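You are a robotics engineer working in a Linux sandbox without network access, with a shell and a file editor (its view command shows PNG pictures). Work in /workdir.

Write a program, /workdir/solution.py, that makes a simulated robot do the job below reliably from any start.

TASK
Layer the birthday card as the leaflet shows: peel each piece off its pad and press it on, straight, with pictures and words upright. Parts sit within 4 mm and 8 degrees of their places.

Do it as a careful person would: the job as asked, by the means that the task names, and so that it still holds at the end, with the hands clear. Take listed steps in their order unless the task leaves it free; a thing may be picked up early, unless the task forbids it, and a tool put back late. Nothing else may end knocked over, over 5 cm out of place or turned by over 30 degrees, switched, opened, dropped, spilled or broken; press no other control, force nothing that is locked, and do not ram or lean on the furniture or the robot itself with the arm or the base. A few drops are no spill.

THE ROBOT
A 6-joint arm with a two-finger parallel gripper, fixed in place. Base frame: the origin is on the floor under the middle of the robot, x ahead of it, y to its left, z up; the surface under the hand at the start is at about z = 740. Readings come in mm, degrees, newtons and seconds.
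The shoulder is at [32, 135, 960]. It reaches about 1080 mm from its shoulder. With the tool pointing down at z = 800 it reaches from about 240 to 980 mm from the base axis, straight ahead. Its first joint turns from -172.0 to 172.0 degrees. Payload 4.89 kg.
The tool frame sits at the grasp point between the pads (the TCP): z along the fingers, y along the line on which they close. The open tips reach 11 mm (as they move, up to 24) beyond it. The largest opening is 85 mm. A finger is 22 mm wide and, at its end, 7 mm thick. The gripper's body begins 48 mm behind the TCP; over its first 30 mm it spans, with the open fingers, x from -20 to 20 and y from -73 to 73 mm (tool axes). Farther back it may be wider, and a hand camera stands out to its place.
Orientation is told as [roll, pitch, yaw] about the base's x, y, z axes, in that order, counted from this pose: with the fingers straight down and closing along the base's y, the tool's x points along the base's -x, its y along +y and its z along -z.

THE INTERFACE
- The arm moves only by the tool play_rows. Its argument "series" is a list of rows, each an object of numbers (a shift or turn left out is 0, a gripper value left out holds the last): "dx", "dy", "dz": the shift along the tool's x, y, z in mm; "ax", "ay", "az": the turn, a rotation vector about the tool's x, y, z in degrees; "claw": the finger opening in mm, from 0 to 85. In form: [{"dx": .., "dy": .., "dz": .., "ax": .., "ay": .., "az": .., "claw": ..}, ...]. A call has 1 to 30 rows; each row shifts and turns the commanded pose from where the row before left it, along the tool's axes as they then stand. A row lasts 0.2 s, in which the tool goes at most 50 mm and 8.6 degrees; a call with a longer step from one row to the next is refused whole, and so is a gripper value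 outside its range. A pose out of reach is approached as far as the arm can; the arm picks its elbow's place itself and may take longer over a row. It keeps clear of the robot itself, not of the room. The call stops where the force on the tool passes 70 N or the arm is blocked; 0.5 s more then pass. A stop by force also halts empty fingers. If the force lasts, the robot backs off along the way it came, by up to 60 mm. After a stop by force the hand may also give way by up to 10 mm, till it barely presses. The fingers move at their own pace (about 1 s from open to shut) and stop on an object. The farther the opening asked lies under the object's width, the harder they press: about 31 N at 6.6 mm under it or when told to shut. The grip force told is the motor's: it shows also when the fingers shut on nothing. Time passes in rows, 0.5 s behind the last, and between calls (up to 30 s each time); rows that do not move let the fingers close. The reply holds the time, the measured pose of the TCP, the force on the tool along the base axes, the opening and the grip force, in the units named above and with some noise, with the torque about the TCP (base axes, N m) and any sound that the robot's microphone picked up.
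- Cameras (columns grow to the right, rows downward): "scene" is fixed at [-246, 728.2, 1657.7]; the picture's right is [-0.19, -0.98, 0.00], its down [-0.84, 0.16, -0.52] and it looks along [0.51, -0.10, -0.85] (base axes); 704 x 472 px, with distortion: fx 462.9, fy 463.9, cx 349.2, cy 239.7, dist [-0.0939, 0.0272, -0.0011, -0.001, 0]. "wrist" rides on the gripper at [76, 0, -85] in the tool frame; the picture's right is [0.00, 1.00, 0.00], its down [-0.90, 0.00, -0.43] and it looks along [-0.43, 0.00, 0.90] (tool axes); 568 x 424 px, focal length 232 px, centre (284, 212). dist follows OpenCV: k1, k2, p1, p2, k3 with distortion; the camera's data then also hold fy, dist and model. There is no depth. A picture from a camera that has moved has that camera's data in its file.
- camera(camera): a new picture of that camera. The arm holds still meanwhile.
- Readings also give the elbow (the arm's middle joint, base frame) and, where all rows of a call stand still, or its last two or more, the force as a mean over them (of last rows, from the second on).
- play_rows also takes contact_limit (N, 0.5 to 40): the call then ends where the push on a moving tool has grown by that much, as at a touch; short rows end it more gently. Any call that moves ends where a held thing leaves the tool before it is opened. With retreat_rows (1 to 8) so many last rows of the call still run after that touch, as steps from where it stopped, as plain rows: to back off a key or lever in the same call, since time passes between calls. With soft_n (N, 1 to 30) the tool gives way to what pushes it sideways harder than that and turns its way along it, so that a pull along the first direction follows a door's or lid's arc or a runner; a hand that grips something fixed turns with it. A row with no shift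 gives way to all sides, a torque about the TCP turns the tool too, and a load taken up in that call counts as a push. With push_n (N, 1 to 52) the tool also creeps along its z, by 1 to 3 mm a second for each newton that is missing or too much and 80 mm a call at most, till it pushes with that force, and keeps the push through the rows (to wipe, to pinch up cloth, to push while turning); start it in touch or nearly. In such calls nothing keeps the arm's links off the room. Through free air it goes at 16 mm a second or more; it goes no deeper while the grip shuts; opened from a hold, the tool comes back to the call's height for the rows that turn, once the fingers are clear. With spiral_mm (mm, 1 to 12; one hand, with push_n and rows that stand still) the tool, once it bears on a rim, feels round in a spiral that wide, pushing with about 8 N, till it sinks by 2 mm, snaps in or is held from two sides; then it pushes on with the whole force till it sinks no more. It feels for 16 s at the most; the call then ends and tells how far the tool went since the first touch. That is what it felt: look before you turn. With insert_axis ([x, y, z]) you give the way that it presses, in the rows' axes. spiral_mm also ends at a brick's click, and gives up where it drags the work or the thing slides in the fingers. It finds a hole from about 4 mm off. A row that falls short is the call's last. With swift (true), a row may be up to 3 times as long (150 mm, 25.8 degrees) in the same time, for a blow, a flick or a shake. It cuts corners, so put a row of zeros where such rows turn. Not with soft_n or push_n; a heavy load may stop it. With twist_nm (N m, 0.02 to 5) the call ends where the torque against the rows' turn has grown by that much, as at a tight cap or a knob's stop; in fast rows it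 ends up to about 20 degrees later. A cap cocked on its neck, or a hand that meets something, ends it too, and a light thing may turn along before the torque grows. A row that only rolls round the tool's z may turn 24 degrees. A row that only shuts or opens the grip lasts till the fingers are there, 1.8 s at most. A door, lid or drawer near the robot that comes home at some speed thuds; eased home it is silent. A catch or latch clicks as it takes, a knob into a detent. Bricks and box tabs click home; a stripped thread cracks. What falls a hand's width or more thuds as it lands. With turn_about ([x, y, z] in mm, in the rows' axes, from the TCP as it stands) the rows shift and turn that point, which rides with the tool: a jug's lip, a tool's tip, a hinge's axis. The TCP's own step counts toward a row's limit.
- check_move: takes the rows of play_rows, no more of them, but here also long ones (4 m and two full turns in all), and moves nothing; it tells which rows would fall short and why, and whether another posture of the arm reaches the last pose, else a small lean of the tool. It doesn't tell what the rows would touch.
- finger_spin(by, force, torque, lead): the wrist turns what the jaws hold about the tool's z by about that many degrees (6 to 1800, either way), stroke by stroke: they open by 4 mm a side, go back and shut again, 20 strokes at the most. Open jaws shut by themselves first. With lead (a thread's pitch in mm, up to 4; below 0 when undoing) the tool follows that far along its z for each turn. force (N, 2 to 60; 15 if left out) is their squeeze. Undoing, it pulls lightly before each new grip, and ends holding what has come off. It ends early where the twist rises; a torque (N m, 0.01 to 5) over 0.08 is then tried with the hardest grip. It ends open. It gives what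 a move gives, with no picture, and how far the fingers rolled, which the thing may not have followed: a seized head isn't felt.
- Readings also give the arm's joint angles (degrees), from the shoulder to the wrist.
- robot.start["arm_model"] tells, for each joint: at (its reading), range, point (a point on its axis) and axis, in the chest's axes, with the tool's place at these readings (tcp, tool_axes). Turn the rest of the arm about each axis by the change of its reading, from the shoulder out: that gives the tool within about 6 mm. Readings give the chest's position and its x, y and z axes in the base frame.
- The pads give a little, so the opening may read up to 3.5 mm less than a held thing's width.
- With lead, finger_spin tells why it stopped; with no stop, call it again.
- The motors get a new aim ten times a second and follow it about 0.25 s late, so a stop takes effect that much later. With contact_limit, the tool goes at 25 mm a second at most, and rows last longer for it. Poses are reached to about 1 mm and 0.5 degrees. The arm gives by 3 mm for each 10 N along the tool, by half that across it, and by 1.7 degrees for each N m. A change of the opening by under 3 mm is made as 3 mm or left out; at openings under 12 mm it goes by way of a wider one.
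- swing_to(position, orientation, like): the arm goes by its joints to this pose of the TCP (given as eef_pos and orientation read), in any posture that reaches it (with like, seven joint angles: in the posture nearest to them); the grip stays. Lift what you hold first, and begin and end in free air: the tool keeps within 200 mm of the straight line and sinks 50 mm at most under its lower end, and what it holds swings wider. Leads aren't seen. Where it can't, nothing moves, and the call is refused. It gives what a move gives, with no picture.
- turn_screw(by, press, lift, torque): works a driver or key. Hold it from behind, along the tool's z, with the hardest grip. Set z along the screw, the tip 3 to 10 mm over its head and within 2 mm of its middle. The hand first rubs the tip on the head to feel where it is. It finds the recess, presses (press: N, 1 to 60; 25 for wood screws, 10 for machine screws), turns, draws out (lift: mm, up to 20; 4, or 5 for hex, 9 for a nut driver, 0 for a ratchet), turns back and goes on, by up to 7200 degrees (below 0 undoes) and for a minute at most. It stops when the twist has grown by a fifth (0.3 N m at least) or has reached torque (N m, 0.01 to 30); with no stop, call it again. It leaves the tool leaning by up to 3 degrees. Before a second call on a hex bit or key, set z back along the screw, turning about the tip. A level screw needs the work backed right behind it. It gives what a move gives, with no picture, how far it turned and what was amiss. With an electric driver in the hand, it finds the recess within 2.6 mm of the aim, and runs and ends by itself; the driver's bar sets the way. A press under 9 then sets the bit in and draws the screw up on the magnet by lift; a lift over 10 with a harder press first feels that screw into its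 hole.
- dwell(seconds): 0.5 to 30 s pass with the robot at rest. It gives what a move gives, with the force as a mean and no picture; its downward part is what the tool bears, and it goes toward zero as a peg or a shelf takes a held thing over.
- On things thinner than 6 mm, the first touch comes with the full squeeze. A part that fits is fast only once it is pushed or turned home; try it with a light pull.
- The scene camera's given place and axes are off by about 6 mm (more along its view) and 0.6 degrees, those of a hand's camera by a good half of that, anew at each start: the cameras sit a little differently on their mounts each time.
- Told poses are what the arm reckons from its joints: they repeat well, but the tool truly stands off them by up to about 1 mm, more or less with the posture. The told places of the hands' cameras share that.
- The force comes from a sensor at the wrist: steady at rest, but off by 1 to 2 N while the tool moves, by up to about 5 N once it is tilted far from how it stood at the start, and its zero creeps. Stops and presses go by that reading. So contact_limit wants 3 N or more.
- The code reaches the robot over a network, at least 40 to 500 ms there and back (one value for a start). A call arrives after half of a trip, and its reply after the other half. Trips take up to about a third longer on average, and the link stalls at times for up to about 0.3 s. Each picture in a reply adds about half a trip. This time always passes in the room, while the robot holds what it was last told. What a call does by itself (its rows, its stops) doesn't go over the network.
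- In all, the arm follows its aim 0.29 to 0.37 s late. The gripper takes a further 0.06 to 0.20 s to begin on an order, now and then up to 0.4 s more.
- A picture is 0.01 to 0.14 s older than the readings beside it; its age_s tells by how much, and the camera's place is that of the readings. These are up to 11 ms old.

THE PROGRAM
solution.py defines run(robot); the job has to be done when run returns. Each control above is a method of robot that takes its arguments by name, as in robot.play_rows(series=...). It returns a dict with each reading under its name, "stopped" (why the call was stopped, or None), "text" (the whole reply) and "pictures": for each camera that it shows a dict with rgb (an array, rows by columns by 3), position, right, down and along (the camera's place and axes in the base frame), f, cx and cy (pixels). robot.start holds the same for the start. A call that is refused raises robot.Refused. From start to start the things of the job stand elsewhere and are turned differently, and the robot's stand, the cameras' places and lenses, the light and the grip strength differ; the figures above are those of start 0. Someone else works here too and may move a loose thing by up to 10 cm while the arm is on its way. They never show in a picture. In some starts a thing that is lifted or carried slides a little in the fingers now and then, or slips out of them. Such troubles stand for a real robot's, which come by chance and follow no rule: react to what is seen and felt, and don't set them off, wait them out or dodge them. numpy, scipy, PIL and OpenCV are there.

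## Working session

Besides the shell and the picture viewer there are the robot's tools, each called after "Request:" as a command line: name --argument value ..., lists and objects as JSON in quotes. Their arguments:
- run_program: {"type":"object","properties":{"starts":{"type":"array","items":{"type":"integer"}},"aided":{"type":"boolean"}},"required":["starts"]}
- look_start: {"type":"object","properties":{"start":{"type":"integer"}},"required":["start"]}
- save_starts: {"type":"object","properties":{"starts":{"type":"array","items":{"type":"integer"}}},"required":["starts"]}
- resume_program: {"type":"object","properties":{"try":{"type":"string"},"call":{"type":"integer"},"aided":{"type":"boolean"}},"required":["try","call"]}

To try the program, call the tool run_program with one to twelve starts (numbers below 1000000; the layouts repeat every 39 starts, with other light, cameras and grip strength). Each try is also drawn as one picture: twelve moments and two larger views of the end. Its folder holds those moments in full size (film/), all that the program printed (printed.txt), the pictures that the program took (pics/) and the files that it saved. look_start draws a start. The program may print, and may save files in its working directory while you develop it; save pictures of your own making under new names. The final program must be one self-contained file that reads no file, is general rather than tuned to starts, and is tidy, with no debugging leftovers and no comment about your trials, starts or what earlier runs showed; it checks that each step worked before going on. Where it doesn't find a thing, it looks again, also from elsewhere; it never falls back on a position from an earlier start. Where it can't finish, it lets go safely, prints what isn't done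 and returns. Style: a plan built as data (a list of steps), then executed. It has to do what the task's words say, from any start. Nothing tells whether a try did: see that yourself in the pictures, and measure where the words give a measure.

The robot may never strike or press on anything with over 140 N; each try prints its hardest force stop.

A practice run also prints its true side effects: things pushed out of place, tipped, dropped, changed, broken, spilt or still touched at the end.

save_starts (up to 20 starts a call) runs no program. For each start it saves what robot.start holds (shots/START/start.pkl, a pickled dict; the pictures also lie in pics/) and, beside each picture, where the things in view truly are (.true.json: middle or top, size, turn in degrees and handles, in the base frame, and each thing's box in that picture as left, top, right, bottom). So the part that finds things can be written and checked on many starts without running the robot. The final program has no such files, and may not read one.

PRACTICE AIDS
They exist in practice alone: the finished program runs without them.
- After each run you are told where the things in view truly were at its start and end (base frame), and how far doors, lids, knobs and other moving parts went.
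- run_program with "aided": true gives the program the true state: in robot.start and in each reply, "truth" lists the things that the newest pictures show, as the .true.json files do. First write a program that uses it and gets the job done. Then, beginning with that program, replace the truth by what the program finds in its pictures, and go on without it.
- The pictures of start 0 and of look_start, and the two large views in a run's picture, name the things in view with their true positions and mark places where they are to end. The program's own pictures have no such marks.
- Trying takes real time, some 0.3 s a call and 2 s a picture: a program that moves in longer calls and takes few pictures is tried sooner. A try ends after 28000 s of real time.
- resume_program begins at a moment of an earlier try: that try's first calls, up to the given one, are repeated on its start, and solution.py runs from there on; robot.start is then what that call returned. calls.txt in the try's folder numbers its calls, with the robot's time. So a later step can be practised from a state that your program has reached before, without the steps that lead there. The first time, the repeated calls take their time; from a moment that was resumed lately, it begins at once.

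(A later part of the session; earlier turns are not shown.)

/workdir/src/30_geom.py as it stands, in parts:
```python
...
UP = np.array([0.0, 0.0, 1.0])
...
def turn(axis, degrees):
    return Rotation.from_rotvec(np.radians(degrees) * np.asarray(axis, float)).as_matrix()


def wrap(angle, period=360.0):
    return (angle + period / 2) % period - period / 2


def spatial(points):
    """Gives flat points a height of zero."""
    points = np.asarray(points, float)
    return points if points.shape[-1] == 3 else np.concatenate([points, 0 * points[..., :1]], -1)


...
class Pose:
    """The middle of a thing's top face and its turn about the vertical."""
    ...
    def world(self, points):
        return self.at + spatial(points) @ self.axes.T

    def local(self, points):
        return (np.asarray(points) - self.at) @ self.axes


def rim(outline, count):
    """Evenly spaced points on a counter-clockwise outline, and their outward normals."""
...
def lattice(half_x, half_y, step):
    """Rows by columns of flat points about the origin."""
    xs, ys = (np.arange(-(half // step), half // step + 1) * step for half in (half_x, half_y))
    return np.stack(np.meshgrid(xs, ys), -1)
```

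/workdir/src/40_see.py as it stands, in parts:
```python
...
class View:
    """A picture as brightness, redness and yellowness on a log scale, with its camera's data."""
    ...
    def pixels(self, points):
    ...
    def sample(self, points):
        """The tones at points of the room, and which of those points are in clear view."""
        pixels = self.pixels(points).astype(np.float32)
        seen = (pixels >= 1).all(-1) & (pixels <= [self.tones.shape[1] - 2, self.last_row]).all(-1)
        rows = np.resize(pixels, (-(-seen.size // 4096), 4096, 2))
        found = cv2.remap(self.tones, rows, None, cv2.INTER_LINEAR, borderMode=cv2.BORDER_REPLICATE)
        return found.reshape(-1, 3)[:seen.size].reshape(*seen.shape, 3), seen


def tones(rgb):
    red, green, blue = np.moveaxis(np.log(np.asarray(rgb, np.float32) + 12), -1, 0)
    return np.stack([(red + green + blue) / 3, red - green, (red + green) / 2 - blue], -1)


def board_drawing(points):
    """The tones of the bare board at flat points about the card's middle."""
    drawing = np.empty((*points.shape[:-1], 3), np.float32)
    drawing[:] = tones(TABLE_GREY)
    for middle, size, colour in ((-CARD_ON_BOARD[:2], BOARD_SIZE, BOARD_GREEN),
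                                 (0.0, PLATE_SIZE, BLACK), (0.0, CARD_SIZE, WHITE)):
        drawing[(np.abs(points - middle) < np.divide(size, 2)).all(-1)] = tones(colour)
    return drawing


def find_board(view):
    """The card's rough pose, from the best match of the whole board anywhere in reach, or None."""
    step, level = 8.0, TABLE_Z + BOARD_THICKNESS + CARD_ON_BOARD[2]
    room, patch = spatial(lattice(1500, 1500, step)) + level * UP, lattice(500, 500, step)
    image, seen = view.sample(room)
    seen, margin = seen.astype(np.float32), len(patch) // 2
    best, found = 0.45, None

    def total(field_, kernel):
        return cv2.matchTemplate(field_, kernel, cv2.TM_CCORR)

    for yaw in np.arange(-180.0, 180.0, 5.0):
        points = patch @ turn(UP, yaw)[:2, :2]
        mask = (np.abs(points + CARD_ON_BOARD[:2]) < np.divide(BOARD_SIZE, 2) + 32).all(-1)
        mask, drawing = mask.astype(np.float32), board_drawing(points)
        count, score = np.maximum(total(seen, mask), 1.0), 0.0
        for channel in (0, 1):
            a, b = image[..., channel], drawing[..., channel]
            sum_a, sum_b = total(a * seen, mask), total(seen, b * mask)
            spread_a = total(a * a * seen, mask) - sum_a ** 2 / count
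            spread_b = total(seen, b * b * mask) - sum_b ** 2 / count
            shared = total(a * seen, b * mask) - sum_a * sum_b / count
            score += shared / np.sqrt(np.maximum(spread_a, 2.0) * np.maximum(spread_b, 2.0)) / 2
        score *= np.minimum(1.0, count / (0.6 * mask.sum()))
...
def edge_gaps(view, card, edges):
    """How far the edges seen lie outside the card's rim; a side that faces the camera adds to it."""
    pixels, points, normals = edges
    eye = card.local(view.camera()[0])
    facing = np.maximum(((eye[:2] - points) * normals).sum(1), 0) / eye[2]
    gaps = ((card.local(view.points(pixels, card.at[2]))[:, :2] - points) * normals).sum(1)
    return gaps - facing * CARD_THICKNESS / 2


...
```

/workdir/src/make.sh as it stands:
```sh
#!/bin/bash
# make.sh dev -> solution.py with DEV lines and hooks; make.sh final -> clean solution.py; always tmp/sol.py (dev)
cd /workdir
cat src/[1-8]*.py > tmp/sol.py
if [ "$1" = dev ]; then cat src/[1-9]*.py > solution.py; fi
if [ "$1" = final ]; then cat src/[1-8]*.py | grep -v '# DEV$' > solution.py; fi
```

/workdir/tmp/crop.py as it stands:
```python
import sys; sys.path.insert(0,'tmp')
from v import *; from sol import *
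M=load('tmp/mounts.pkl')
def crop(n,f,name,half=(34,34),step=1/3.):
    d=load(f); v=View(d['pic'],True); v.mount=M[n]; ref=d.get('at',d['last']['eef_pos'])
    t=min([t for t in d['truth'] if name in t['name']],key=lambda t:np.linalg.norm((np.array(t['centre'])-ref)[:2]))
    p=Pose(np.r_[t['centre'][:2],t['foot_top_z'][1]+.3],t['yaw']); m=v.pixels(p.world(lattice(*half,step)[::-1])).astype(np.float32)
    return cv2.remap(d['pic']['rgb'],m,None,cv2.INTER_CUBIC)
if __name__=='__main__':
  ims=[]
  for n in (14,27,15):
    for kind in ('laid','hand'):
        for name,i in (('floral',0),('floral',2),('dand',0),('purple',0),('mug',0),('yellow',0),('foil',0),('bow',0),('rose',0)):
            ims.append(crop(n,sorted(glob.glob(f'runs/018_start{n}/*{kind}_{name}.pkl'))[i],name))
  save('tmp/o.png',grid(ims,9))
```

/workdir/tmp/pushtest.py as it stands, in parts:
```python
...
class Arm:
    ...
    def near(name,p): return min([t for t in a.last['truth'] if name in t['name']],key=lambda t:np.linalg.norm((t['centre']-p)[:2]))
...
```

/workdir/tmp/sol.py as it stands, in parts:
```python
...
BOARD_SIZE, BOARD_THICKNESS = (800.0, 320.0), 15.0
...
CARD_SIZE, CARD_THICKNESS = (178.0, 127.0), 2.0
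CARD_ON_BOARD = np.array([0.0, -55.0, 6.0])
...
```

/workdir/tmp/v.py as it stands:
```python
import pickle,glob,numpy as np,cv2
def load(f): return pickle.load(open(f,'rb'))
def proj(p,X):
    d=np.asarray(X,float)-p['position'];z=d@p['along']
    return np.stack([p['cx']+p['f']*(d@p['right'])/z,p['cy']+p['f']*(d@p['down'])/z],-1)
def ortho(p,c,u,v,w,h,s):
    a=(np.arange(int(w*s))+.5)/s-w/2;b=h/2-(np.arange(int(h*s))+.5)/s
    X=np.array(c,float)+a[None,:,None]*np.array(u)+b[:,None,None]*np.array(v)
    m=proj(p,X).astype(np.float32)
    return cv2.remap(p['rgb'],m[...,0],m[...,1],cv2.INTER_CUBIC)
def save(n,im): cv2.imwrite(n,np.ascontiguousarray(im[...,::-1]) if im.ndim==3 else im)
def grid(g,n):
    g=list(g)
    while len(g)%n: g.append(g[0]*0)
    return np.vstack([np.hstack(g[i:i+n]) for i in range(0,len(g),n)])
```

View /workdir/tmp/o.png

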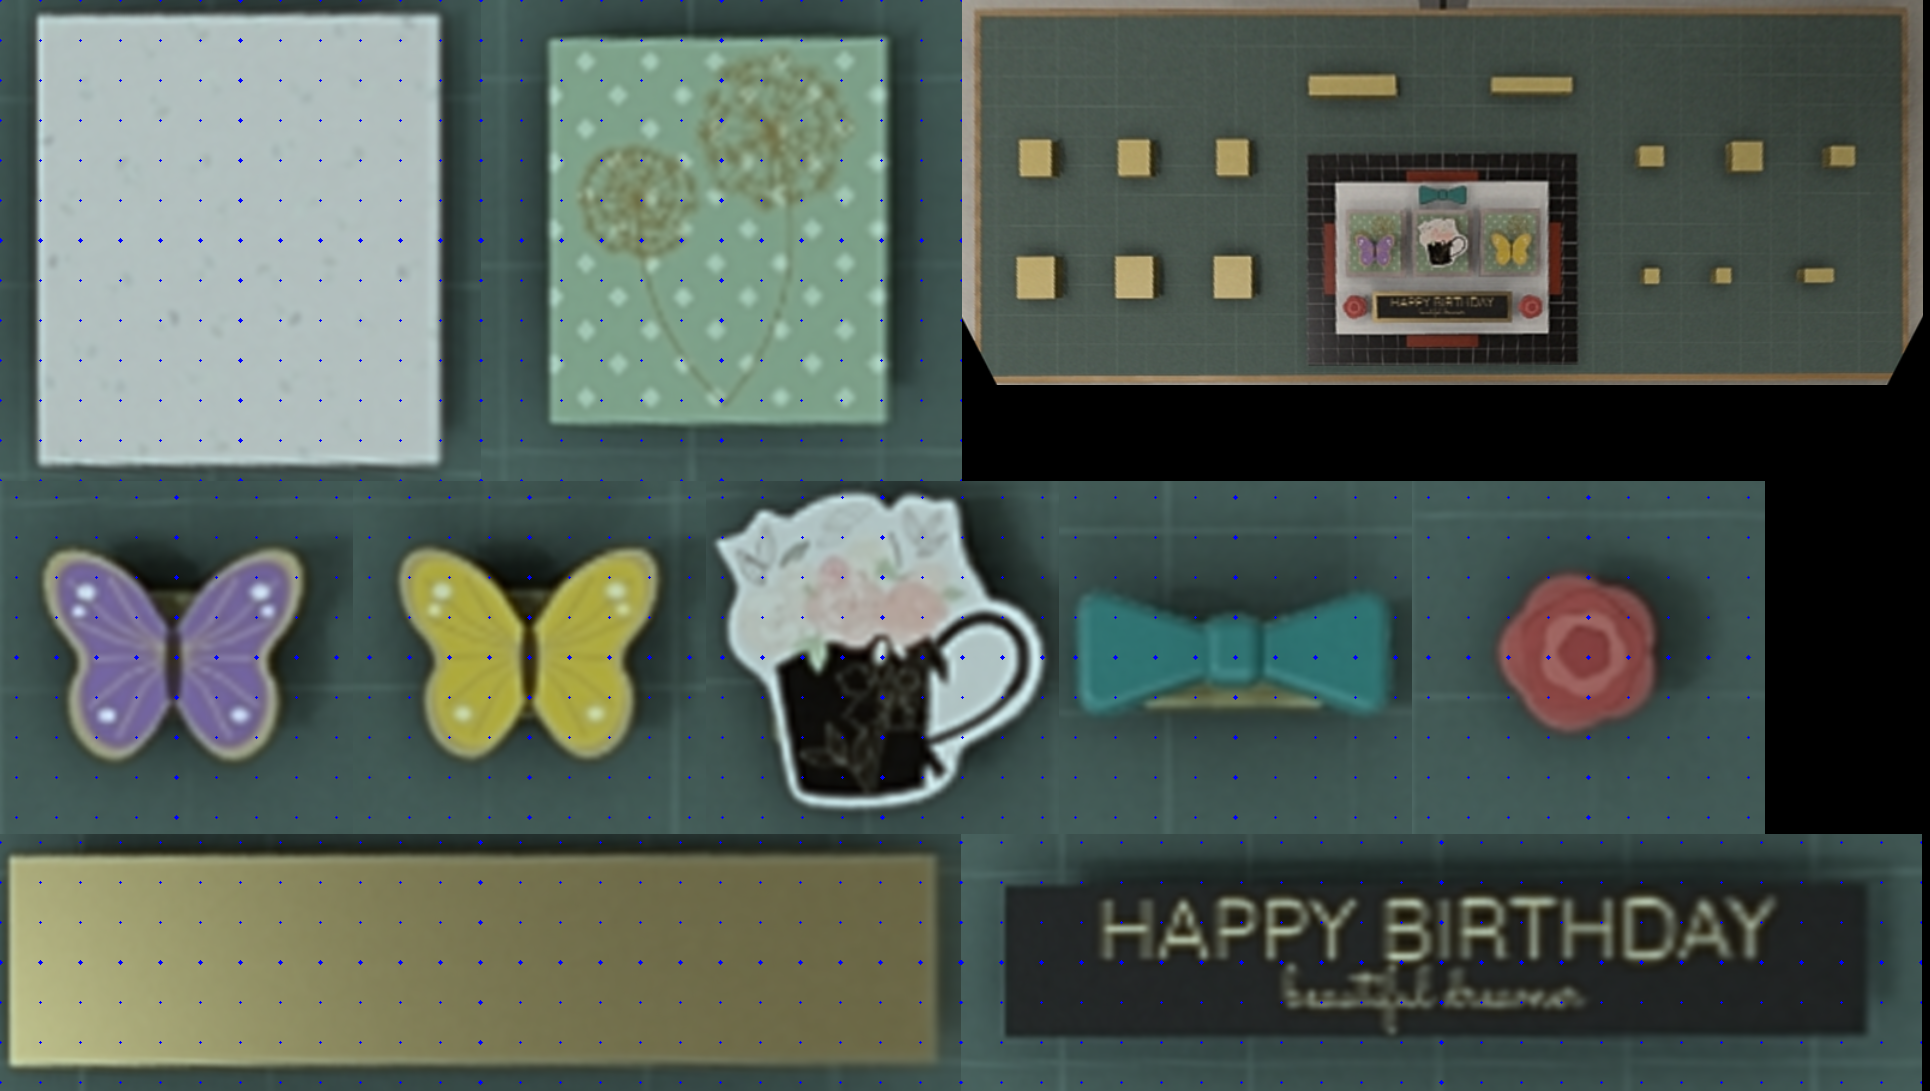

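```bash
cd /workdir; cat > src/10_head.py <<'E'
"""Layers the birthday card: peels each piece off its pad, lays it in its place and presses it on."""
from dataclasses import dataclass

import cv2
import numpy as np
from scipy.optimize import least_squares, linprog
from scipy.spatial.transform import Rotation
DEBUG = {}  # DEV
E
cat > src/20_kit.py <<'E'

# The kit. Lengths are in mm; x runs to the card's right and y to its top.

TABLE_Z = 740.0
CARD_SIZE, PLATE_SIZE, BOARD_SIZE = (178.0, 127.0), (226.0, 175.0), (784.0, 314.0)
BOARD_MIDDLE = (0.0, 55.0)
# Levels, counted from the card's face.
PAD_TOP, PLATE_TOP, BOARD_TOP, TABLE_TOP = 3.0, -2.0, -6.0, -21.0
PAD_SHARE = 0.6

WHITE, BLACK, TABLE_GREY, BOARD_GREEN = (200, 198, 195), (32, 32, 32), (175, 175, 175), (72, 90, 84)


def box(width, height, x=0.0, y=0.0):
    return np.array([(1, 1), (-1, 1), (-1, -1), (1, -1)]) * [width / 2, height / 2] + [x, y]


def disc(radius, x=0.0, y=0.0):
    angles = np.radians(np.arange(0, 360, 15))
    return radius * np.c_[np.cos(angles), np.sin(angles)] + [x, y]


def mirrored(right_half):
    return np.r_[right_half, np.multiply(right_half, [-1, 1])[::-1]]


@dataclass(frozen=True)
class Grip:
    """Fingers closing along a piece's y, turned by turn; shift moves them along their width."""
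    turn: float
    width: float
    shift: float = 0.0


@dataclass(frozen=True, eq=False)
class Kind:
    """How a piece looks from above and how it is handled.

    The outline lies face above the underside. The fingertips go depth below the underside; a piece
    that stands out below them instead is pressed on while it is held. The first grip is preferred.
    """
    name: str
    outline: np.ndarray
    colour: tuple
    grips: tuple
    marks: tuple = ()
    symmetry: float = 360.0
    height: float = 4.0
    face: float = 4.0
    depth: float = 2.5

    @property
    def size(self):
        return np.ptp(self.outline, axis=0)

    @property
    def radius(self):
        return np.linalg.norm(self.outline, axis=1).max()


WINGS = mirrored([(0.5, -6), (2.5, -10.5), (5, -12.7), (8.3, -13), (11.8, -11), (13, -6.4), (12, -1),
                  (15, 4), (16.2, 9.3), (15.3, 12.2), (12.3, 13), (6.8, 10.8), (0.5, 4)])
MUG_OUTLINE = np.array([(-10.6, -18.7), (-2.5, -19.6), (7, -18.5), (10, -13), (17.5, -8), (20.2, -2),
                        (18.7, 4.4), (13.7, 6.6), (10.6, 12), (9.4, 18.5), (-3, 19.6), (-14.4, 17.2),
                        (-20.2, 13.5), (-17.5, 7), (-19, 2), (-14.4, -3.8)])
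CUP = np.array([(-12.7, -1), (-10, -17.7), (5.6, -17.5), (6.5, 0.6)])

MAT = Kind("floral mat", box(50, 56), (204, 188, 182), (Grip(0, 56), Grip(90, 50)), symmetry=180)
TILE = Kind("dandelion tile", box(42, 48), (133, 154, 126), (Grip(0, 48), Grip(90, 42)),
            marks=((disc(9, 6.5, 12.5), (137, 139, 102)), (disc(7, -10, 3.7), (137, 139, 102))))
PURPLE = Kind("purple butterfly", WINGS, (131, 109, 144), (Grip(0, 26), Grip(90, 32, 3)))
YELLOW = Kind("yellow butterfly", WINGS, (180, 162, 68), (Grip(0, 26), Grip(90, 32, 3)))
MUG = Kind("mug", MUG_OUTLINE, (190, 180, 173), (Grip(0, 39), Grip(90, 39)),
           marks=((CUP, (33, 30, 24)),), depth=4.6)
FOIL = Kind("foil strip", box(116, 26), (135, 122, 80), (Grip(0, 26),), symmetry=180)
WORDS = Kind("sentiment strip", box(108, 19), (37, 37, 36), (Grip(0, 19),),
             marks=((box(84, 7, 0, 3.8), (76, 72, 56)),))
BOW = Kind("bow", mirrored([(3.5, -4.3), (16, -7.7), (19.3, -6.5), (19.3, 6.5), (16, 7.7), (3.5, 4.3)]),
           (48, 112, 108), (Grip(90, 39, 2.5), Grip(0, 13)), symmetry=180, height=7.5, face=4.5,
           depth=-1.4)
ROSE = Kind("rose", disc(9.5), (145, 72, 67), (Grip(0, 19.5), Grip(90, 19.5), Grip(45, 19.5),
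                                               Grip(135, 19.5)),
            symmetry=0.1, height=9.0, face=4.0, depth=-1.4)

# The leaflet's steps: the piece, the middle of its place on the card and the level it lies on.
LEAFLET = [
    (MAT, -56, 12, 0), (MAT, 0, 12, 0), (MAT, 56, 12, 0),
    (TILE, -56, 12, 4), (TILE, 0, 12, 4), (TILE, 56, 12, 4),
    (PURPLE, -56, 6, 8), (MUG, 0, 12, 8), (YELLOW, 56, 6, 8),
    (FOIL, 0, -41, 0), (WORDS, 0, -41, 4),
    (BOW, 0, 52, 0), (ROSE, -73, -41, 0), (ROSE, 73, -41, 0),
]
E
python - <<'E'
s=open('src/40_see.py').read()
s=s.replace("(-CARD_ON_BOARD[:2], BOARD_SIZE","(BOARD_MIDDLE, BOARD_SIZE").replace("TABLE_Z + BOARD_THICKNESS + CARD_ON_BOARD[2]","TABLE_Z - TABLE_TOP").replace("- facing * CARD_THICKNESS / 2","+ facing * PLATE_TOP / 2").replace("0.45, None","0.4, None")
s=s.replace("drawing[(np.abs(points - middle) < np.divide(size, 2)).all(-1)]","drawing[within(points - middle, size)]")
s=s.replace("""        mask = (np.abs(points + CARD_ON_BOARD[:2]) < np.divide(BOARD_SIZE, 2) + 32).all(-1)
        mask, drawing = mask.astype(np.float32), board_drawing(points)
""","""        mask = within(points - BOARD_MIDDLE, np.add(BOARD_SIZE, 64)).astype(np.float32)
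        drawing = board_drawing(points)
""").replace("field_","values")
s=s.replace('''        return found.reshape(-1, 3)[:seen.size].reshape(*seen.shape, 3), seen
''','''        return found.reshape(-1, 3)[:seen.size].reshape(*seen.shape, 3), seen

    def balance(self, card):
        """Takes out exposure and colour cast, going by the green of the board."""
        points = lattice(*np.divide(BOARD_SIZE, 2) - 10, 6.0) + BOARD_MIDDLE
        found, seen = self.sample(card.world(points[~within(points, PLATE_SIZE)]) + BOARD_TOP * UP)
        found = found[seen]
        if len(found) > 30:
            greener = found[found[:, 1] <= np.percentile(found[:, 1], 70)]
            self.tones += tones(BOARD_GREEN) - np.median(greener, axis=0)
''')
s+='''

def features(image, seen, kind, step):
    """Per pixel: the likeness to each of a kind's colours, then two numbers for an edge's way."""
    soft, layers = cv2.GaussianBlur(image, (0, 0), max(0.3, 0.6 / step)), []
    for colour in (kind.colour, *(colour for _, colour in kind.marks)):
        tone = tones(colour)
        slack = [0.45, 0.06, 0.08] + np.array([0, 0.2, 0.3]) * np.hypot(*tone[1:])
        layers.append(np.exp(-0.5 * (((soft - tone) / slack) ** 2).sum(-1)))
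    sharp = cv2.GaussianBlur(image * np.float32([1, 2, 1.5]), (0, 0), 0.8)
    gy, gx = np.gradient(sharp, axis=(0, 1))
    xx, xy, yy = (gx * gx).sum(-1), (gx * gy).sum(-1), (gy * gy).sum(-1)
    strongest = cv2.dilate(xx + yy, np.ones((5, 5))) + 0.02 ** 2
    layers += [cv2.GaussianBlur(part / strongest, (0, 0), 0.7) for part in (xx - yy, 2 * xy)]
    return [(layer * seen).astype(np.float32) for layer in layers]


def stencil(kind, yaw, step):
    """The weights that features have for a piece turned by yaw."""
    half = int((kind.radius + 4) / step) + 1
    spin = turn(UP, yaw)[:2, :2].T
    regions = np.zeros((2 * half + 1, 2 * half + 1), np.uint8)
    shapes = (kind.outline, *(shape for shape, _ in kind.marks))
    for index, shape in enumerate(shapes):
        corners = np.round((shape @ spin / step + half) * 16).astype(np.int32)
        cv2.fillPoly(regions, [corners], index + 1, shift=4)
    inside = regions > 0
    around = cv2.dilate(regions, np.ones((2 * round(3 / step) + 1,) * 2)).astype(bool) & ~inside
    layers = [0.55 * (regions == index + 1) / inside.sum() for index in range(len(shapes))]
    layers[0] -= 0.25 * around / around.sum()
    points, normals = rim(kind.outline, 400)
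    columns, rows = np.round(points @ spin / step + half).astype(int).T
    x, y = (normals @ spin).T
    for weights in (x * x - y * y, 2 * x * y):
        layers.append(np.zeros(regions.shape))
        np.add.at(layers[-1], (rows, columns), 0.65 * weights / len(points))
    return [layer.astype(np.float32) for layer in layers]


def match(view, kind, near, span, yaws, step, taken=()):
    """The score and pose of a kind's best match within span of a pose, away from taken places."""
    half = int((kind.radius + 4) / step) + 1
    points = near.world(lattice(*np.add(span, half * step), step))
    layers = features(*view.sample(points), kind, step)
    points = points[half:-half, half:-half]
    free = np.ones(points.shape[:2], bool)
    for place in taken:
        free &= np.linalg.norm((points - place)[..., :2], axis=-1) > 0.4 * kind.size.min()
    best = (0.0, near)
    for yaw in yaws:
        score = free * sum(cv2.matchTemplate(layer, weights, cv2.TM_CCORR)
                           for layer, weights in zip(layers, stencil(kind, yaw, step)))
        peak = np.unravel_index(score.argmax(), score.shape)
        if score[peak] > best[0]:
            best = (float(score[peak]), Pose(points[peak], near.yaw + yaw))
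    return best


def spot(view, kind, near, span, swing=180.0, taken=()):
    """Matches a kind coarsely, turned by up to swing either way, and then finely."""
    def yaws(limit, step):
        notch = np.degrees(step / kind.radius)
        count = int(min(limit, kind.symmetry / 2) / notch)
        return notch * np.arange(-count, count + 1)

    _, rough = match(view, kind, near, span, yaws(swing, 2.5), 1.5, taken)
    return match(view, kind, rough, (2.5, 2.5), yaws(np.degrees(2.6 / kind.radius), 0.5), 0.5, taken)
'''
open('src/40_see.py','w').write(s)
open('src/30_geom.py','a').write('''

def within(points, size):
    """Which points lie over a rectangle of this size about the origin."""
    return (np.abs(points[..., :2]) <= np.divide(size, 2)).all(-1)
''')
E
src/make.sh; cat > tmp/t_match.py <<'E'
import sys,time; sys.path.insert(0,'tmp')
from v import *; from sol import *
np.set_printoptions(precision=1,suppress=True,linewidth=200)
M=load('tmp/mounts.pkl'); K=dict(floral=MAT,dand=TILE,purple=PURPLE,mug=MUG,yellow=YELLOW,foil=FOIL,sent=WORDS,bow=BOW,rose=ROSE)
R={}; C={}; N={}; t0=time.time()
for n in M:
    for f in sorted(glob.glob(f'runs/018_start{n}/*.pkl')):
        d=load(f); tag=f.split('/')[-1][3:-4]
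        if tag=='over': t=[t for t in d['truth'] if 'blank' in t['name']][0]; card=Pose(np.array(t['centre'])+[0,0,1.3],t['yaw'])
        if '_' not in tag or tag[:4] in('done','lost'): continue
        how,name=tag.split('_'); k=K[name]; v=View(d['pic'],True); v.mount=M[n]; v.balance(card); ref=d.get('at',d['last']['eef_pos'])
        same=[t for t in d['truth'] if name in t['name']]
        t=min(same,key=lambda t:np.linalg.norm((np.array(t['centre'])-ref)[:2]))
        if t['tilt']>5: continue
        true=Pose(np.r_[t['centre'][:2],t['foot_top_z'][0]+.3+k.face],t['yaw'])
        s,p=spot(v,k,Pose(true.at+[3.3,-2.1,0],true.yaw+7),(20,20),20 if how=='hand' else 180)
        R.setdefault((name,how),[]).append([s*100,*true.local(p.at)[:2],wrap(p.yaw-true.yaw,k.symmetry)])
        pts={'mug':[(-5,13),(3,13),(12,-2)],'sent':[(-40,-6),(40,-6),(48,0)],'dand':[(5,-12),(-8,-15),(-12,18),(14,-6),(15,-19)]}.get(name,k.outline*.6)
        C.setdefault((name,how),[]).append(np.median(v.sample(p.world(pts))[0],0)-tones(k.colour))
        if how!='hand': N.setdefault(name,[]).append(spot(v,k,true,(90,90),taken=[np.array(t['centre']) for t in same])[0]*100)
for key,r in R.items():
    r=np.array(r); print('%-7s%-5s'%key,'score',r[:,0].min().round(),r[:,0].mean().round(),'mean',r[:,1:].mean(0),'max',np.abs(r[:,1:]).max(0),'tone',(100*np.mean(C[key],0)).round(),(100*np.std(C[key],0)).round(),'neg',round(max(N[key[0]])))
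print(time.time()-t0)
E
python tmp/t_match.py
```

```text
floral pad   score 54.0 80.0 mean [0.3 0.5 0.1] max [0.8 1.5 0.9] tone [-5. -6. -4.] [3. 3. 2.] neg 50
floral hand  score 11.0 19.0 mean [-5.8  3.7  0.6] max [18.2 15.   1.7] tone [-24.  -6.  -3.] [4. 2. 1.] neg 50
floral laid  score 39.0 74.0 mean [ 0.5  0.7 -0.1] max [1.3 2.4 0.9] tone [-2. -5. -3.] [2. 1. 1.] neg 50
dand   pad   score 86.0 89.0 mean [0.5 0.6 0.1] max [1.5 1.3 0.7] tone [-2. -1. -3.] [1. 0. 1.] neg 44
dand   hand  score 9.0 19.0 mean [-12.8  -2.1   0.7] max [22.1 21.7  2.5] tone [-19.   6.  -4.] [21.  8.  1.] neg 44
dand   laid  score 83.0 86.0 mean [0.4 0.4 0.2] max [1.4 1.4 0.7] tone [ 1. -1. -3.] [4. 1. 1.] neg 44
purple pad   score 76.0 78.0 mean [ 0.4  0.7 -0.3] max [1.3 1.  0.3] tone [-1. -1. -2.] [0. 0. 1.] neg 30
purple hand  score 6.0 7.0 mean [-13.6  11.8  -1.1] max [15.8 15.1 13.5] tone [-46. -21.  26.] [6. 4. 0.] neg 30
purple laid  score 67.0 70.0 mean [ 0.6  0.7 -0.3] max [1.3 1.  0.3] tone [ 2. -2. -2.] [2. 0. 0.] neg 30
mug    pad   score 64.0 65.0 mean [0.6 0.2 1.1] max [1.8 0.8 2.3] tone [ 1. -6. -4.] [1. 0. 0.] neg 28
mug    hand  score 9.0 11.0 mean [-17.5   7.   -3.8] max [19.1  7.9 10.7] tone [-52.  -7.  -0.] [6. 5. 2.] neg 28
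mug    laid  score 49.0 54.0 mean [0.7 0.5 1.1] max [1.8 1.  1.1] tone [ 7. -7. -5.] [2. 1. 1.] neg 28
yellow pad   score 84.0 86.0 mean [ 0.6  0.6 -0.3] max [1.8 1.4 0.3] tone [-3.  0.  5.] [1. 0. 1.] neg 36
yellow hand  score 8.0 9.0 mean [-14.9  -0.9 -11.8] max [17. 15. 15.] tone [-30. -21. -73.] [5. 4. 2.] neg 36
yellow laid  score 81.0 83.0 mean [0.3 0.6 0.2] max [0.8 1.  1.1] tone [ 2. -1.  2.] [1. 1. 2.] neg 36
foil   pad   score 93.0 94.0 mean [0.5 0.3 0.1] max [1.5 0.9 0.3] tone [-2. -0. -3.] [2. 0. 0.] neg 81
foil   hand  score 30.0 33.0 mean [0.6 0.5 0.3] max [1.3 1.  0.7] tone [-22.   0.  -3.] [4. 0. 1.] neg 81
foil   laid  score 94.0 95.0 mean [0.4 0.6 0. ] max [1.3 1.4 0.3] tone [ 2. -1. -4.] [3. 0. 1.] neg 81
sent   pad   score 72.0 74.0 mean [0.4 0.4 0.2] max [1.3 0.9 0.2] tone [-5. -2. -1.] [2. 1. 0.] neg 65
sent   hand  score 25.0 29.0 mean [-2.9  1.1  0.7] max [6.1 2.9 3.3] tone [-36.  -2.  -0.] [10.  1.  2.] neg 65
sent   laid  score 73.0 76.0 mean [0.6 0.5 0.2] max [1.3 1.  0.7] tone [-1. -2. -1.] [3. 1. 1.] neg 65
bow    pad   score 81.0 83.0 mean [ 0.6  0.6 -0. ] max [1.3 1.  0. ] tone [ 1. 12.  6.] [2. 1. 1.] neg 49
bow    hand  score 10.0 13.0 mean [ -1.9 -18.9  15.7] max [ 4.5 20.3 23.9] tone [40. 68. 32.] [6. 0. 0.] neg 49
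bow    laid  score 75.0 77.0 mean [0.4 0.2 0.4] max [1.3 0.5 1.4] tone [ 2. 15.  7.] [1. 2. 1.] neg 49
rose   pad   score 82.0 83.0 mean [ 0.2  0.3 -0. ] max [1.3 1.  0. ] tone [ 3. -0. -1.] [2. 1. 1.] neg 42
rose   hand  score 4.0 7.0 mean [-14.9  -0.7  -0. ] max [17.9 23.7  0. ] tone [ 36. -67. -38.] [20.  1.  2.] neg 42
rose   laid  score 88.0 91.0 mean [ 0.5  0.5 -0. ] max [1.4 1.  0. ] tone [ 6. -1. -2.] [3. 1. 1.] neg 42
54.70757842063904
```

```bash
cd /workdir; python - <<'E'
s=open('src/20_kit.py').read()
s=s.replace("(204, 188, 182)","(191, 187, 185)").replace("(190, 180, 173)","(187, 189, 186)").replace("(48, 112, 108)","(55, 109, 105)").replace("(133, 154, 126)","(130, 153, 129)").replace("(135, 122, 80)","(134, 121, 83)")
s=s.replace("""    (MAT, -56, 12, 0), (MAT, 0, 12, 0), (MAT, 56, 12, 0),
    (TILE, -56, 12, 4), (TILE, 0, 12, 4), (TILE, 56, 12, 4),""","""    (MAT, 56, 12, 0), (MAT, 0, 12, 0), (MAT, -56, 12, 0),
    (TILE, 56, 12, 4), (TILE, 0, 12, 4), (TILE, -56, 12, 4),""")
open('src/20_kit.py','w').write(s)
s=open('src/40_see.py').read()
s=s.replace("> 0.4 * kind.size.min()","> 0.65 * kind.size.max()")
open('src/40_see.py','w').write(s)
s=open('tmp/t_match.py').read()
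s=s.replace("        s,p=spot(","        if how=='hand': v.last_row=420\n        s,p=spot(").replace("        pts={","        if name=='floral' and s<.62: print(n,tag,round(s,2),(100*(np.median(v.sample(true.world(k.outline*.6))[0],0)-tones(k.colour))).round(),d['pic']['rgb'][tuple(v.pixels(true.at)[::-1].astype(int))],true.local(p.at))\n        pts={")
open('tmp/t_match.py','w').write(s)
E
src/make.sh; python tmp/t_match.py
```

```text
16 hand_floral 0.57 [-27.   1.   2.] [189 168 163] [-0.7  0.9  0. ]
14 laid_floral 0.53 [-5. -5. -2.] [255 234 214] [1.3 5.4 0. ]
31 hand_floral 0.57 [-29.   2.   3.] [149 140 143] [-0.5  0.5  0. ]
floral pad   score 69.0 91.0 mean [0.3 0.5 0.1] max [0.8 1.5 0.9] tone [-3. -1.  1.] [3. 3. 2.] neg 48
floral hand  score 57.0 65.0 mean [0.3 0.6 0.1] max [2.3 1.3 0.9] tone [-24.   2.   2.] [4. 1. 1.] neg 48
floral laid  score 53.0 76.0 mean [0.5 0.8 0. ] max [1.3 5.4 0.9] tone [0. 1. 2.] [2. 1. 1.] neg 48
dand   pad   score 85.0 88.0 mean [0.5 0.6 0.1] max [1.5 1.3 0.7] tone [-2.  1.  0.] [1. 0. 1.] neg 42
dand   hand  score 48.0 63.0 mean [0.3 0.5 0.2] max [1.4 1.8 0.7] tone [-30.  -0.   1.] [21.  1.  1.] neg 42
dand   laid  score 85.0 87.0 mean [0.4 0.4 0.2] max [1.4 1.4 0.7] tone [2. 0. 0.] [4. 1. 1.] neg 42
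purple pad   score 76.0 78.0 mean [ 0.4  0.7 -0.3] max [1.3 1.  0.3] tone [-1. -1. -2.] [0. 0. 1.] neg 22
purple hand  score 47.0 48.0 mean [-0.1  0.7 -0.1] max [1.5 1.3 1.8] tone [-51.  -1.  -2.] [5. 1. 1.] neg 22
purple laid  score 67.0 70.0 mean [ 0.6  0.7 -0.3] max [1.3 1.  0.3] tone [ 2. -2. -2.] [2. 0. 0.] neg 22
mug    pad   score 65.0 67.0 mean [0.5 0.2 0.9] max [1.4 0.8 1.1] tone [-2. -0.  1.] [1. 0. 0.] neg 32
mug    hand  score 47.0 51.0 mean [-0.3 -0.2  0.1] max [1.1 1.  1.1] tone [-27.  -0.   2.] [3. 1. 1.] neg 32
mug    laid  score 52.0 57.0 mean [0.7 0.5 1.1] max [1.8 1.1 1.1] tone [ 4. -1.  0.] [2. 1. 1.] neg 32
yellow pad   score 84.0 86.0 mean [ 0.6  0.6 -0.3] max [1.8 1.4 0.3] tone [-3.  0.  5.] [1. 0. 1.] neg 26
yellow hand  score 60.0 65.0 mean [0.7 0.6 0.2] max [2.1 1.7 1.1] tone [-40.   1.   2.] [5. 0. 2.] neg 26
yellow laid  score 81.0 83.0 mean [0.3 0.6 0.2] max [0.8 1.  1.1] tone [ 2. -1.  2.] [1. 1. 2.] neg 26
foil   pad   score 93.0 95.0 mean [0.5 0.3 0.1] max [1.5 0.9 0.3] tone [-3. -1.  1.] [2. 0. 0.] neg 46
foil   hand  score 81.0 86.0 mean [0.7 0.4 0.1] max [1.8 1.  0.3] tone [-23.   0.   1.] [4. 0. 1.] neg 46
foil   laid  score 95.0 96.0 mean [0.4 0.6 0. ] max [1.3 1.4 0.3] tone [ 1. -1.  0.] [3. 0. 1.] neg 46
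sent   pad   score 72.0 74.0 mean [0.4 0.4 0.2] max [1.3 0.9 0.2] tone [-5. -2. -1.] [2. 1. 0.] neg 44
sent   hand  score 56.0 59.0 mean [0.1 0.7 0.1] max [1.8 1.6 1.3] tone [-38.  -2.  -1.] [11.  1.  1.] neg 44
sent   laid  score 73.0 76.0 mean [0.6 0.5 0.2] max [1.3 1.  0.7] tone [-1. -2. -1.] [3. 1. 1.] neg 44
bow    pad   score 82.0 83.0 mean [ 0.5  0.6 -0. ] max [1.3 1.  0. ] tone [-1. -1. -1.] [2. 2. 1.] neg 26
bow    hand  score 55.0 65.0 mean [ 0.2 -0.5  0.2] max [1.  1.5 1.4] tone [-38.   4.   2.] [8. 2. 1.] neg 26
bow    laid  score 79.0 80.0 mean [0.4 0.2 0.4] max [1.3 0.5 1.4] tone [-0.  1. -0.] [1. 2. 1.] neg 26
rose   pad   score 82.0 83.0 mean [ 0.2  0.3 -0. ] max [1.3 1.  0. ] tone [ 3. -0. -1.] [2. 1. 1.] neg 35
rose   hand  score 47.0 52.0 mean [-1.   0.7 -0. ] max [1.8 1.3 0. ] tone [-56.  -2.  -3.] [6. 1. 0.] neg 35
rose   laid  score 88.0 91.0 mean [ 0.5  0.5 -0. ] max [1.4 1.  0. ] tone [ 6. -1. -2.] [3. 1. 1.] neg 35
50.7513792514801
```

```bash
cd /workdir; cat > tmp/a.py <<'E'
import sys; sys.path.insert(0,'tmp')
from crop import *
for n in (14,27,16):
    out=[]
    for f in sorted(glob.glob(f'runs/018_start{n}/*.pkl'))[:18]:
        d=load(f); tag=f.split('/')[-1][3:-4]
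        if tag=='over': t=[t for t in d['truth'] if 'blank' in t['name']][0]; card=Pose(np.array(t['centre'])+[0,0,1.3],t['yaw'])
        v=View(d['pic'],True); v.mount=M[n]; a=v.tones[0,0,0]; v.balance(card); out.append('%s %.2f/%.0f'%(tag[:4],np.exp(a-v.tones[0,0,0]),d['pic']['rgb'].mean()))
        if n==14 and f.endswith('15_laid_floral.pkl'): V=v; at=Pose(d['at'],d['yaw'])
    print(n,*out)
im,seen=V.sample(at.world(lattice(45,45,.5)[::-1])); F=features(im,seen,MAT,.5)
g=[(im[...,0]-4.9)*400,im[...,1]*1000+128,im[...,2]*1000+128,F[0]*255,F[1]*127+128]
g=[cv2.resize(np.dstack([x.clip(0,255).astype(np.uint8)]*3),(300,300)) for x in g]
save('tmp/o.png',np.hstack([cv2.resize(V.picture['rgb'],(400,300))]+g))
E
python tmp/a.py
```

```text
14 over 1.16/128 cal 1.10/128 cal 1.15/116 cal 1.23/136 cal 1.10/116 pad_ 1.33/138 hand 1.28/142 laid 1.08/119 done 1.10/121 pad_ 1.19/121 hand 1.18/119 laid 1.16/133 done 1.16/132 pad_ 1.35/143 hand 1.21/109 laid 1.28/134 done 1.25/130 pad_ 1.24/112
27 over 1.12/127 cal 1.05/129 cal 1.10/114 cal 1.22/135 cal 1.12/118 pad_ 1.21/124 hand 1.14/125 laid 1.07/116 done 1.12/121 pad_ 1.18/119 hand 1.13/114 laid 1.15/129 done 1.15/128 pad_ 1.32/140 hand 1.21/107 laid 1.13/115 done 1.24/126 pad_ 1.23/114
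16 over 1.18/136 cal 1.11/146 cal 1.01/114 cal 1.17/131 cal 1.14/128 pad_ 1.36/144 hand 1.21/133 laid 1.13/124 done 1.15/127 pad_ 1.34/139 hand 1.09/114 laid 1.23/140 done 1.22/138 pad_ 1.35/143 hand 1.31/118 laid 1.25/130 done 1.21/125 pad_ 1.22/114
```

View /workdir/tmp/o.png

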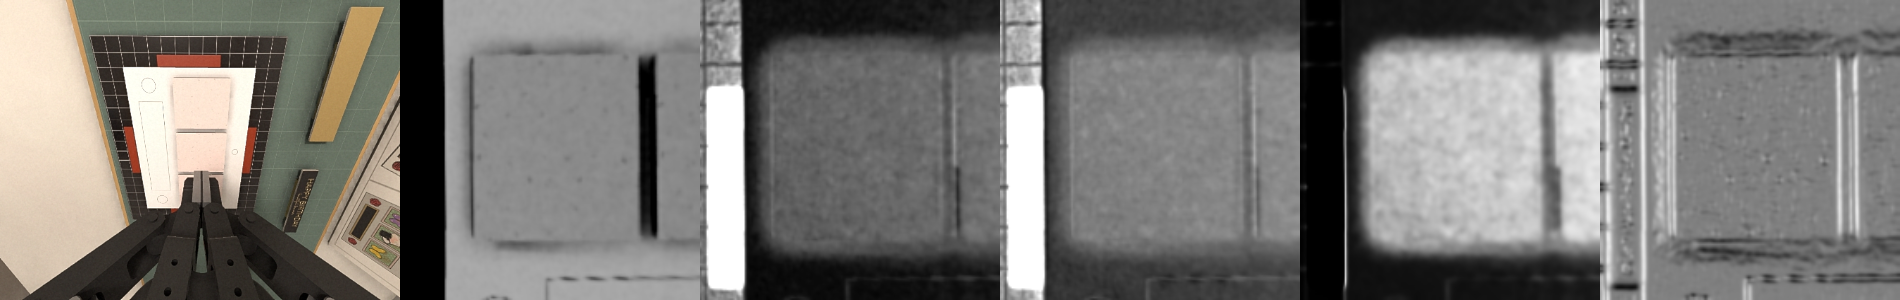

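```bash
cd /workdir; python - <<'E'
s=open('src/20_kit.py').read()
s=s.replace("    depth: float = 2.5\n","    depth: float = 2.5\n    pale: bool = False\n").replace("Grip(90, 50)), symmetry=180)","Grip(90, 50)), symmetry=180,\n           pale=True)").replace("depth=4.6)","depth=4.6, pale=True)")
s=s.replace("The first grip is preferred.\n","The first grip is preferred.\n    A pale piece is lighter at its rim than anything it can lie on.\n")
open('src/20_kit.py','w').write(s)
s=open('src/40_see.py').read()
a=s.index("    sharp = cv2"); b=s.index("    return [(layer * seen)")
s=s[:a]+'''    sharp = cv2.GaussianBlur(image * np.float32([1, 0, 0] if kind.pale else [1, 2, 1.5]), (0, 0), 0.8)
    gy, gx = np.gradient(sharp, axis=(0, 1))
    slope = gx + 1j * gy
    strongest = cv2.dilate((np.abs(slope) ** 2).sum(-1), np.ones((5, 5)))
    way = edge_code(slope, kind).sum(-1) / (strongest + (0.012 if kind.pale else 0.02) ** 2)
    layers += [cv2.GaussianBlur(part, (0, 0), 0.7) for part in (way.real, way.imag)]
'''+s[b:]
s=s.replace('''def features(''','''def edge_code(slope, kind):
    """Codes a complex slope so that opposite slopes count alike, unless the kind is pale."""
    return slope * (np.abs(slope) if kind.pale else slope)


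def features(''')
s=s.replace('''    x, y = (normals @ spin).T
    for weights in (x * x - y * y, 2 * x * y):''','''    way = edge_code(-normals @ spin @ [1, 1j], kind)
    for weights in (way.real, way.imag):''')
open('src/40_see.py','w').write(s)
E
src/make.sh; cat > tmp/t_gain.py <<'E'
import sys,time; sys.path.insert(0,'tmp')
from v import *; from sol import *
np.set_printoptions(precision=1,suppress=True,linewidth=200)
M=load('tmp/mounts.pkl')
for n in (14,27,16,15):
  card=None
  for g in (1,1.1,1.2) if n!=15 else (1,.7):
    out=[]
    for f in sorted(glob.glob(f'runs/018_start{n}/*.pkl'))[:37]:
        tag=f.split('/')[-1][3:-4]
        if tag not in ('over','laid_floral','pad_floral','laid_mug'): continue
        d=load(f)
        if tag=='over': t=[t for t in d['truth'] if 'blank' in t['name']][0]; card=Pose(np.array(t['centre'])+[0,0,1.3],t['yaw']); continue
        d['pic']['rgb']=(d['pic']['rgb']*float(g)).clip(0,255); v=View(d['pic'],True); v.mount=M[n]; v.balance(card)
        t=min([t for t in d['truth'] if tag[-3:] in t['name']],key=lambda t:np.linalg.norm((np.array(t['centre'])-d['at'])[:2])); true=Pose(np.r_[t['centre'][:2],t['foot_top_z'][1]+.3],t['yaw'])
        s,p=spot(v,MUG if 'mug' in tag else MAT,Pose(true.at+[3.3,-2.1,0],true.yaw+7),(20,20)); out.append('%s %.2f/%.1f'%(tag[0],s,np.linalg.norm(true.local(p.at))))
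    print(n,g,*out)
E
python tmp/t_gain.py
```

```text
14 1 p 0.70/1.3 l 0.55/6.8 p 0.88/1.3 l 0.74/1.4 p 0.77/1.6 l 0.61/1.4 l 0.56/1.4
14 1.1 p 0.47/1.3 l 0.55/6.8 p 0.86/1.3 l 0.58/1.4 p 0.49/1.6 l 0.19/6.0 l 0.48/1.7
14 1.2 p 0.45/1.3 l 0.44/7.6 p 0.52/1.3 l 0.22/10.5 p 0.47/1.6 l 0.15/6.0 l 0.39/1.7
27 1 p 0.97/1.3 l 0.54/6.6 p 0.97/1.3 l 0.72/1.3 p 0.97/1.0 l 0.62/3.9 l 0.58/0.9
27 1.1 p 0.98/1.3 l 0.53/6.6 p 0.96/1.3 l 0.72/1.3 p 0.79/1.0 l 0.61/3.9 l 0.57/0.9
27 1.2 p 0.77/1.3 l 0.55/6.6 p 0.88/1.3 l 0.54/1.3 p 0.74/1.0 l 0.61/3.9 l 0.57/0.9
16 1 p 0.79/0.8 l 0.75/0.5 p 0.95/0.8 l 0.77/0.7 p 0.97/0.8 l 0.79/0.8 l 0.62/0.8
16 1.1 p 0.57/0.8 l 0.74/0.5 p 0.62/0.8 l 0.48/0.7 p 0.64/0.8 l 0.42/4.6 l 0.62/0.8
16 1.2 p 0.55/0.8 l 0.53/7.4 p 0.59/0.8 l 0.31/23.2 p 0.61/0.8 l 0.36/25.1 l 0.60/0.8
15 1 p 0.94/0.3 l 0.64/5.9 p 0.94/0.7 l 0.77/0.3 p 0.95/0.3 l 0.77/1.0 l 0.61/0.8
15 0.7 p 0.95/0.3 l 0.65/5.9 p 0.96/0.7 l 0.80/0.3 p 0.96/0.3 l 0.80/1.0 l 0.60/0.8
```

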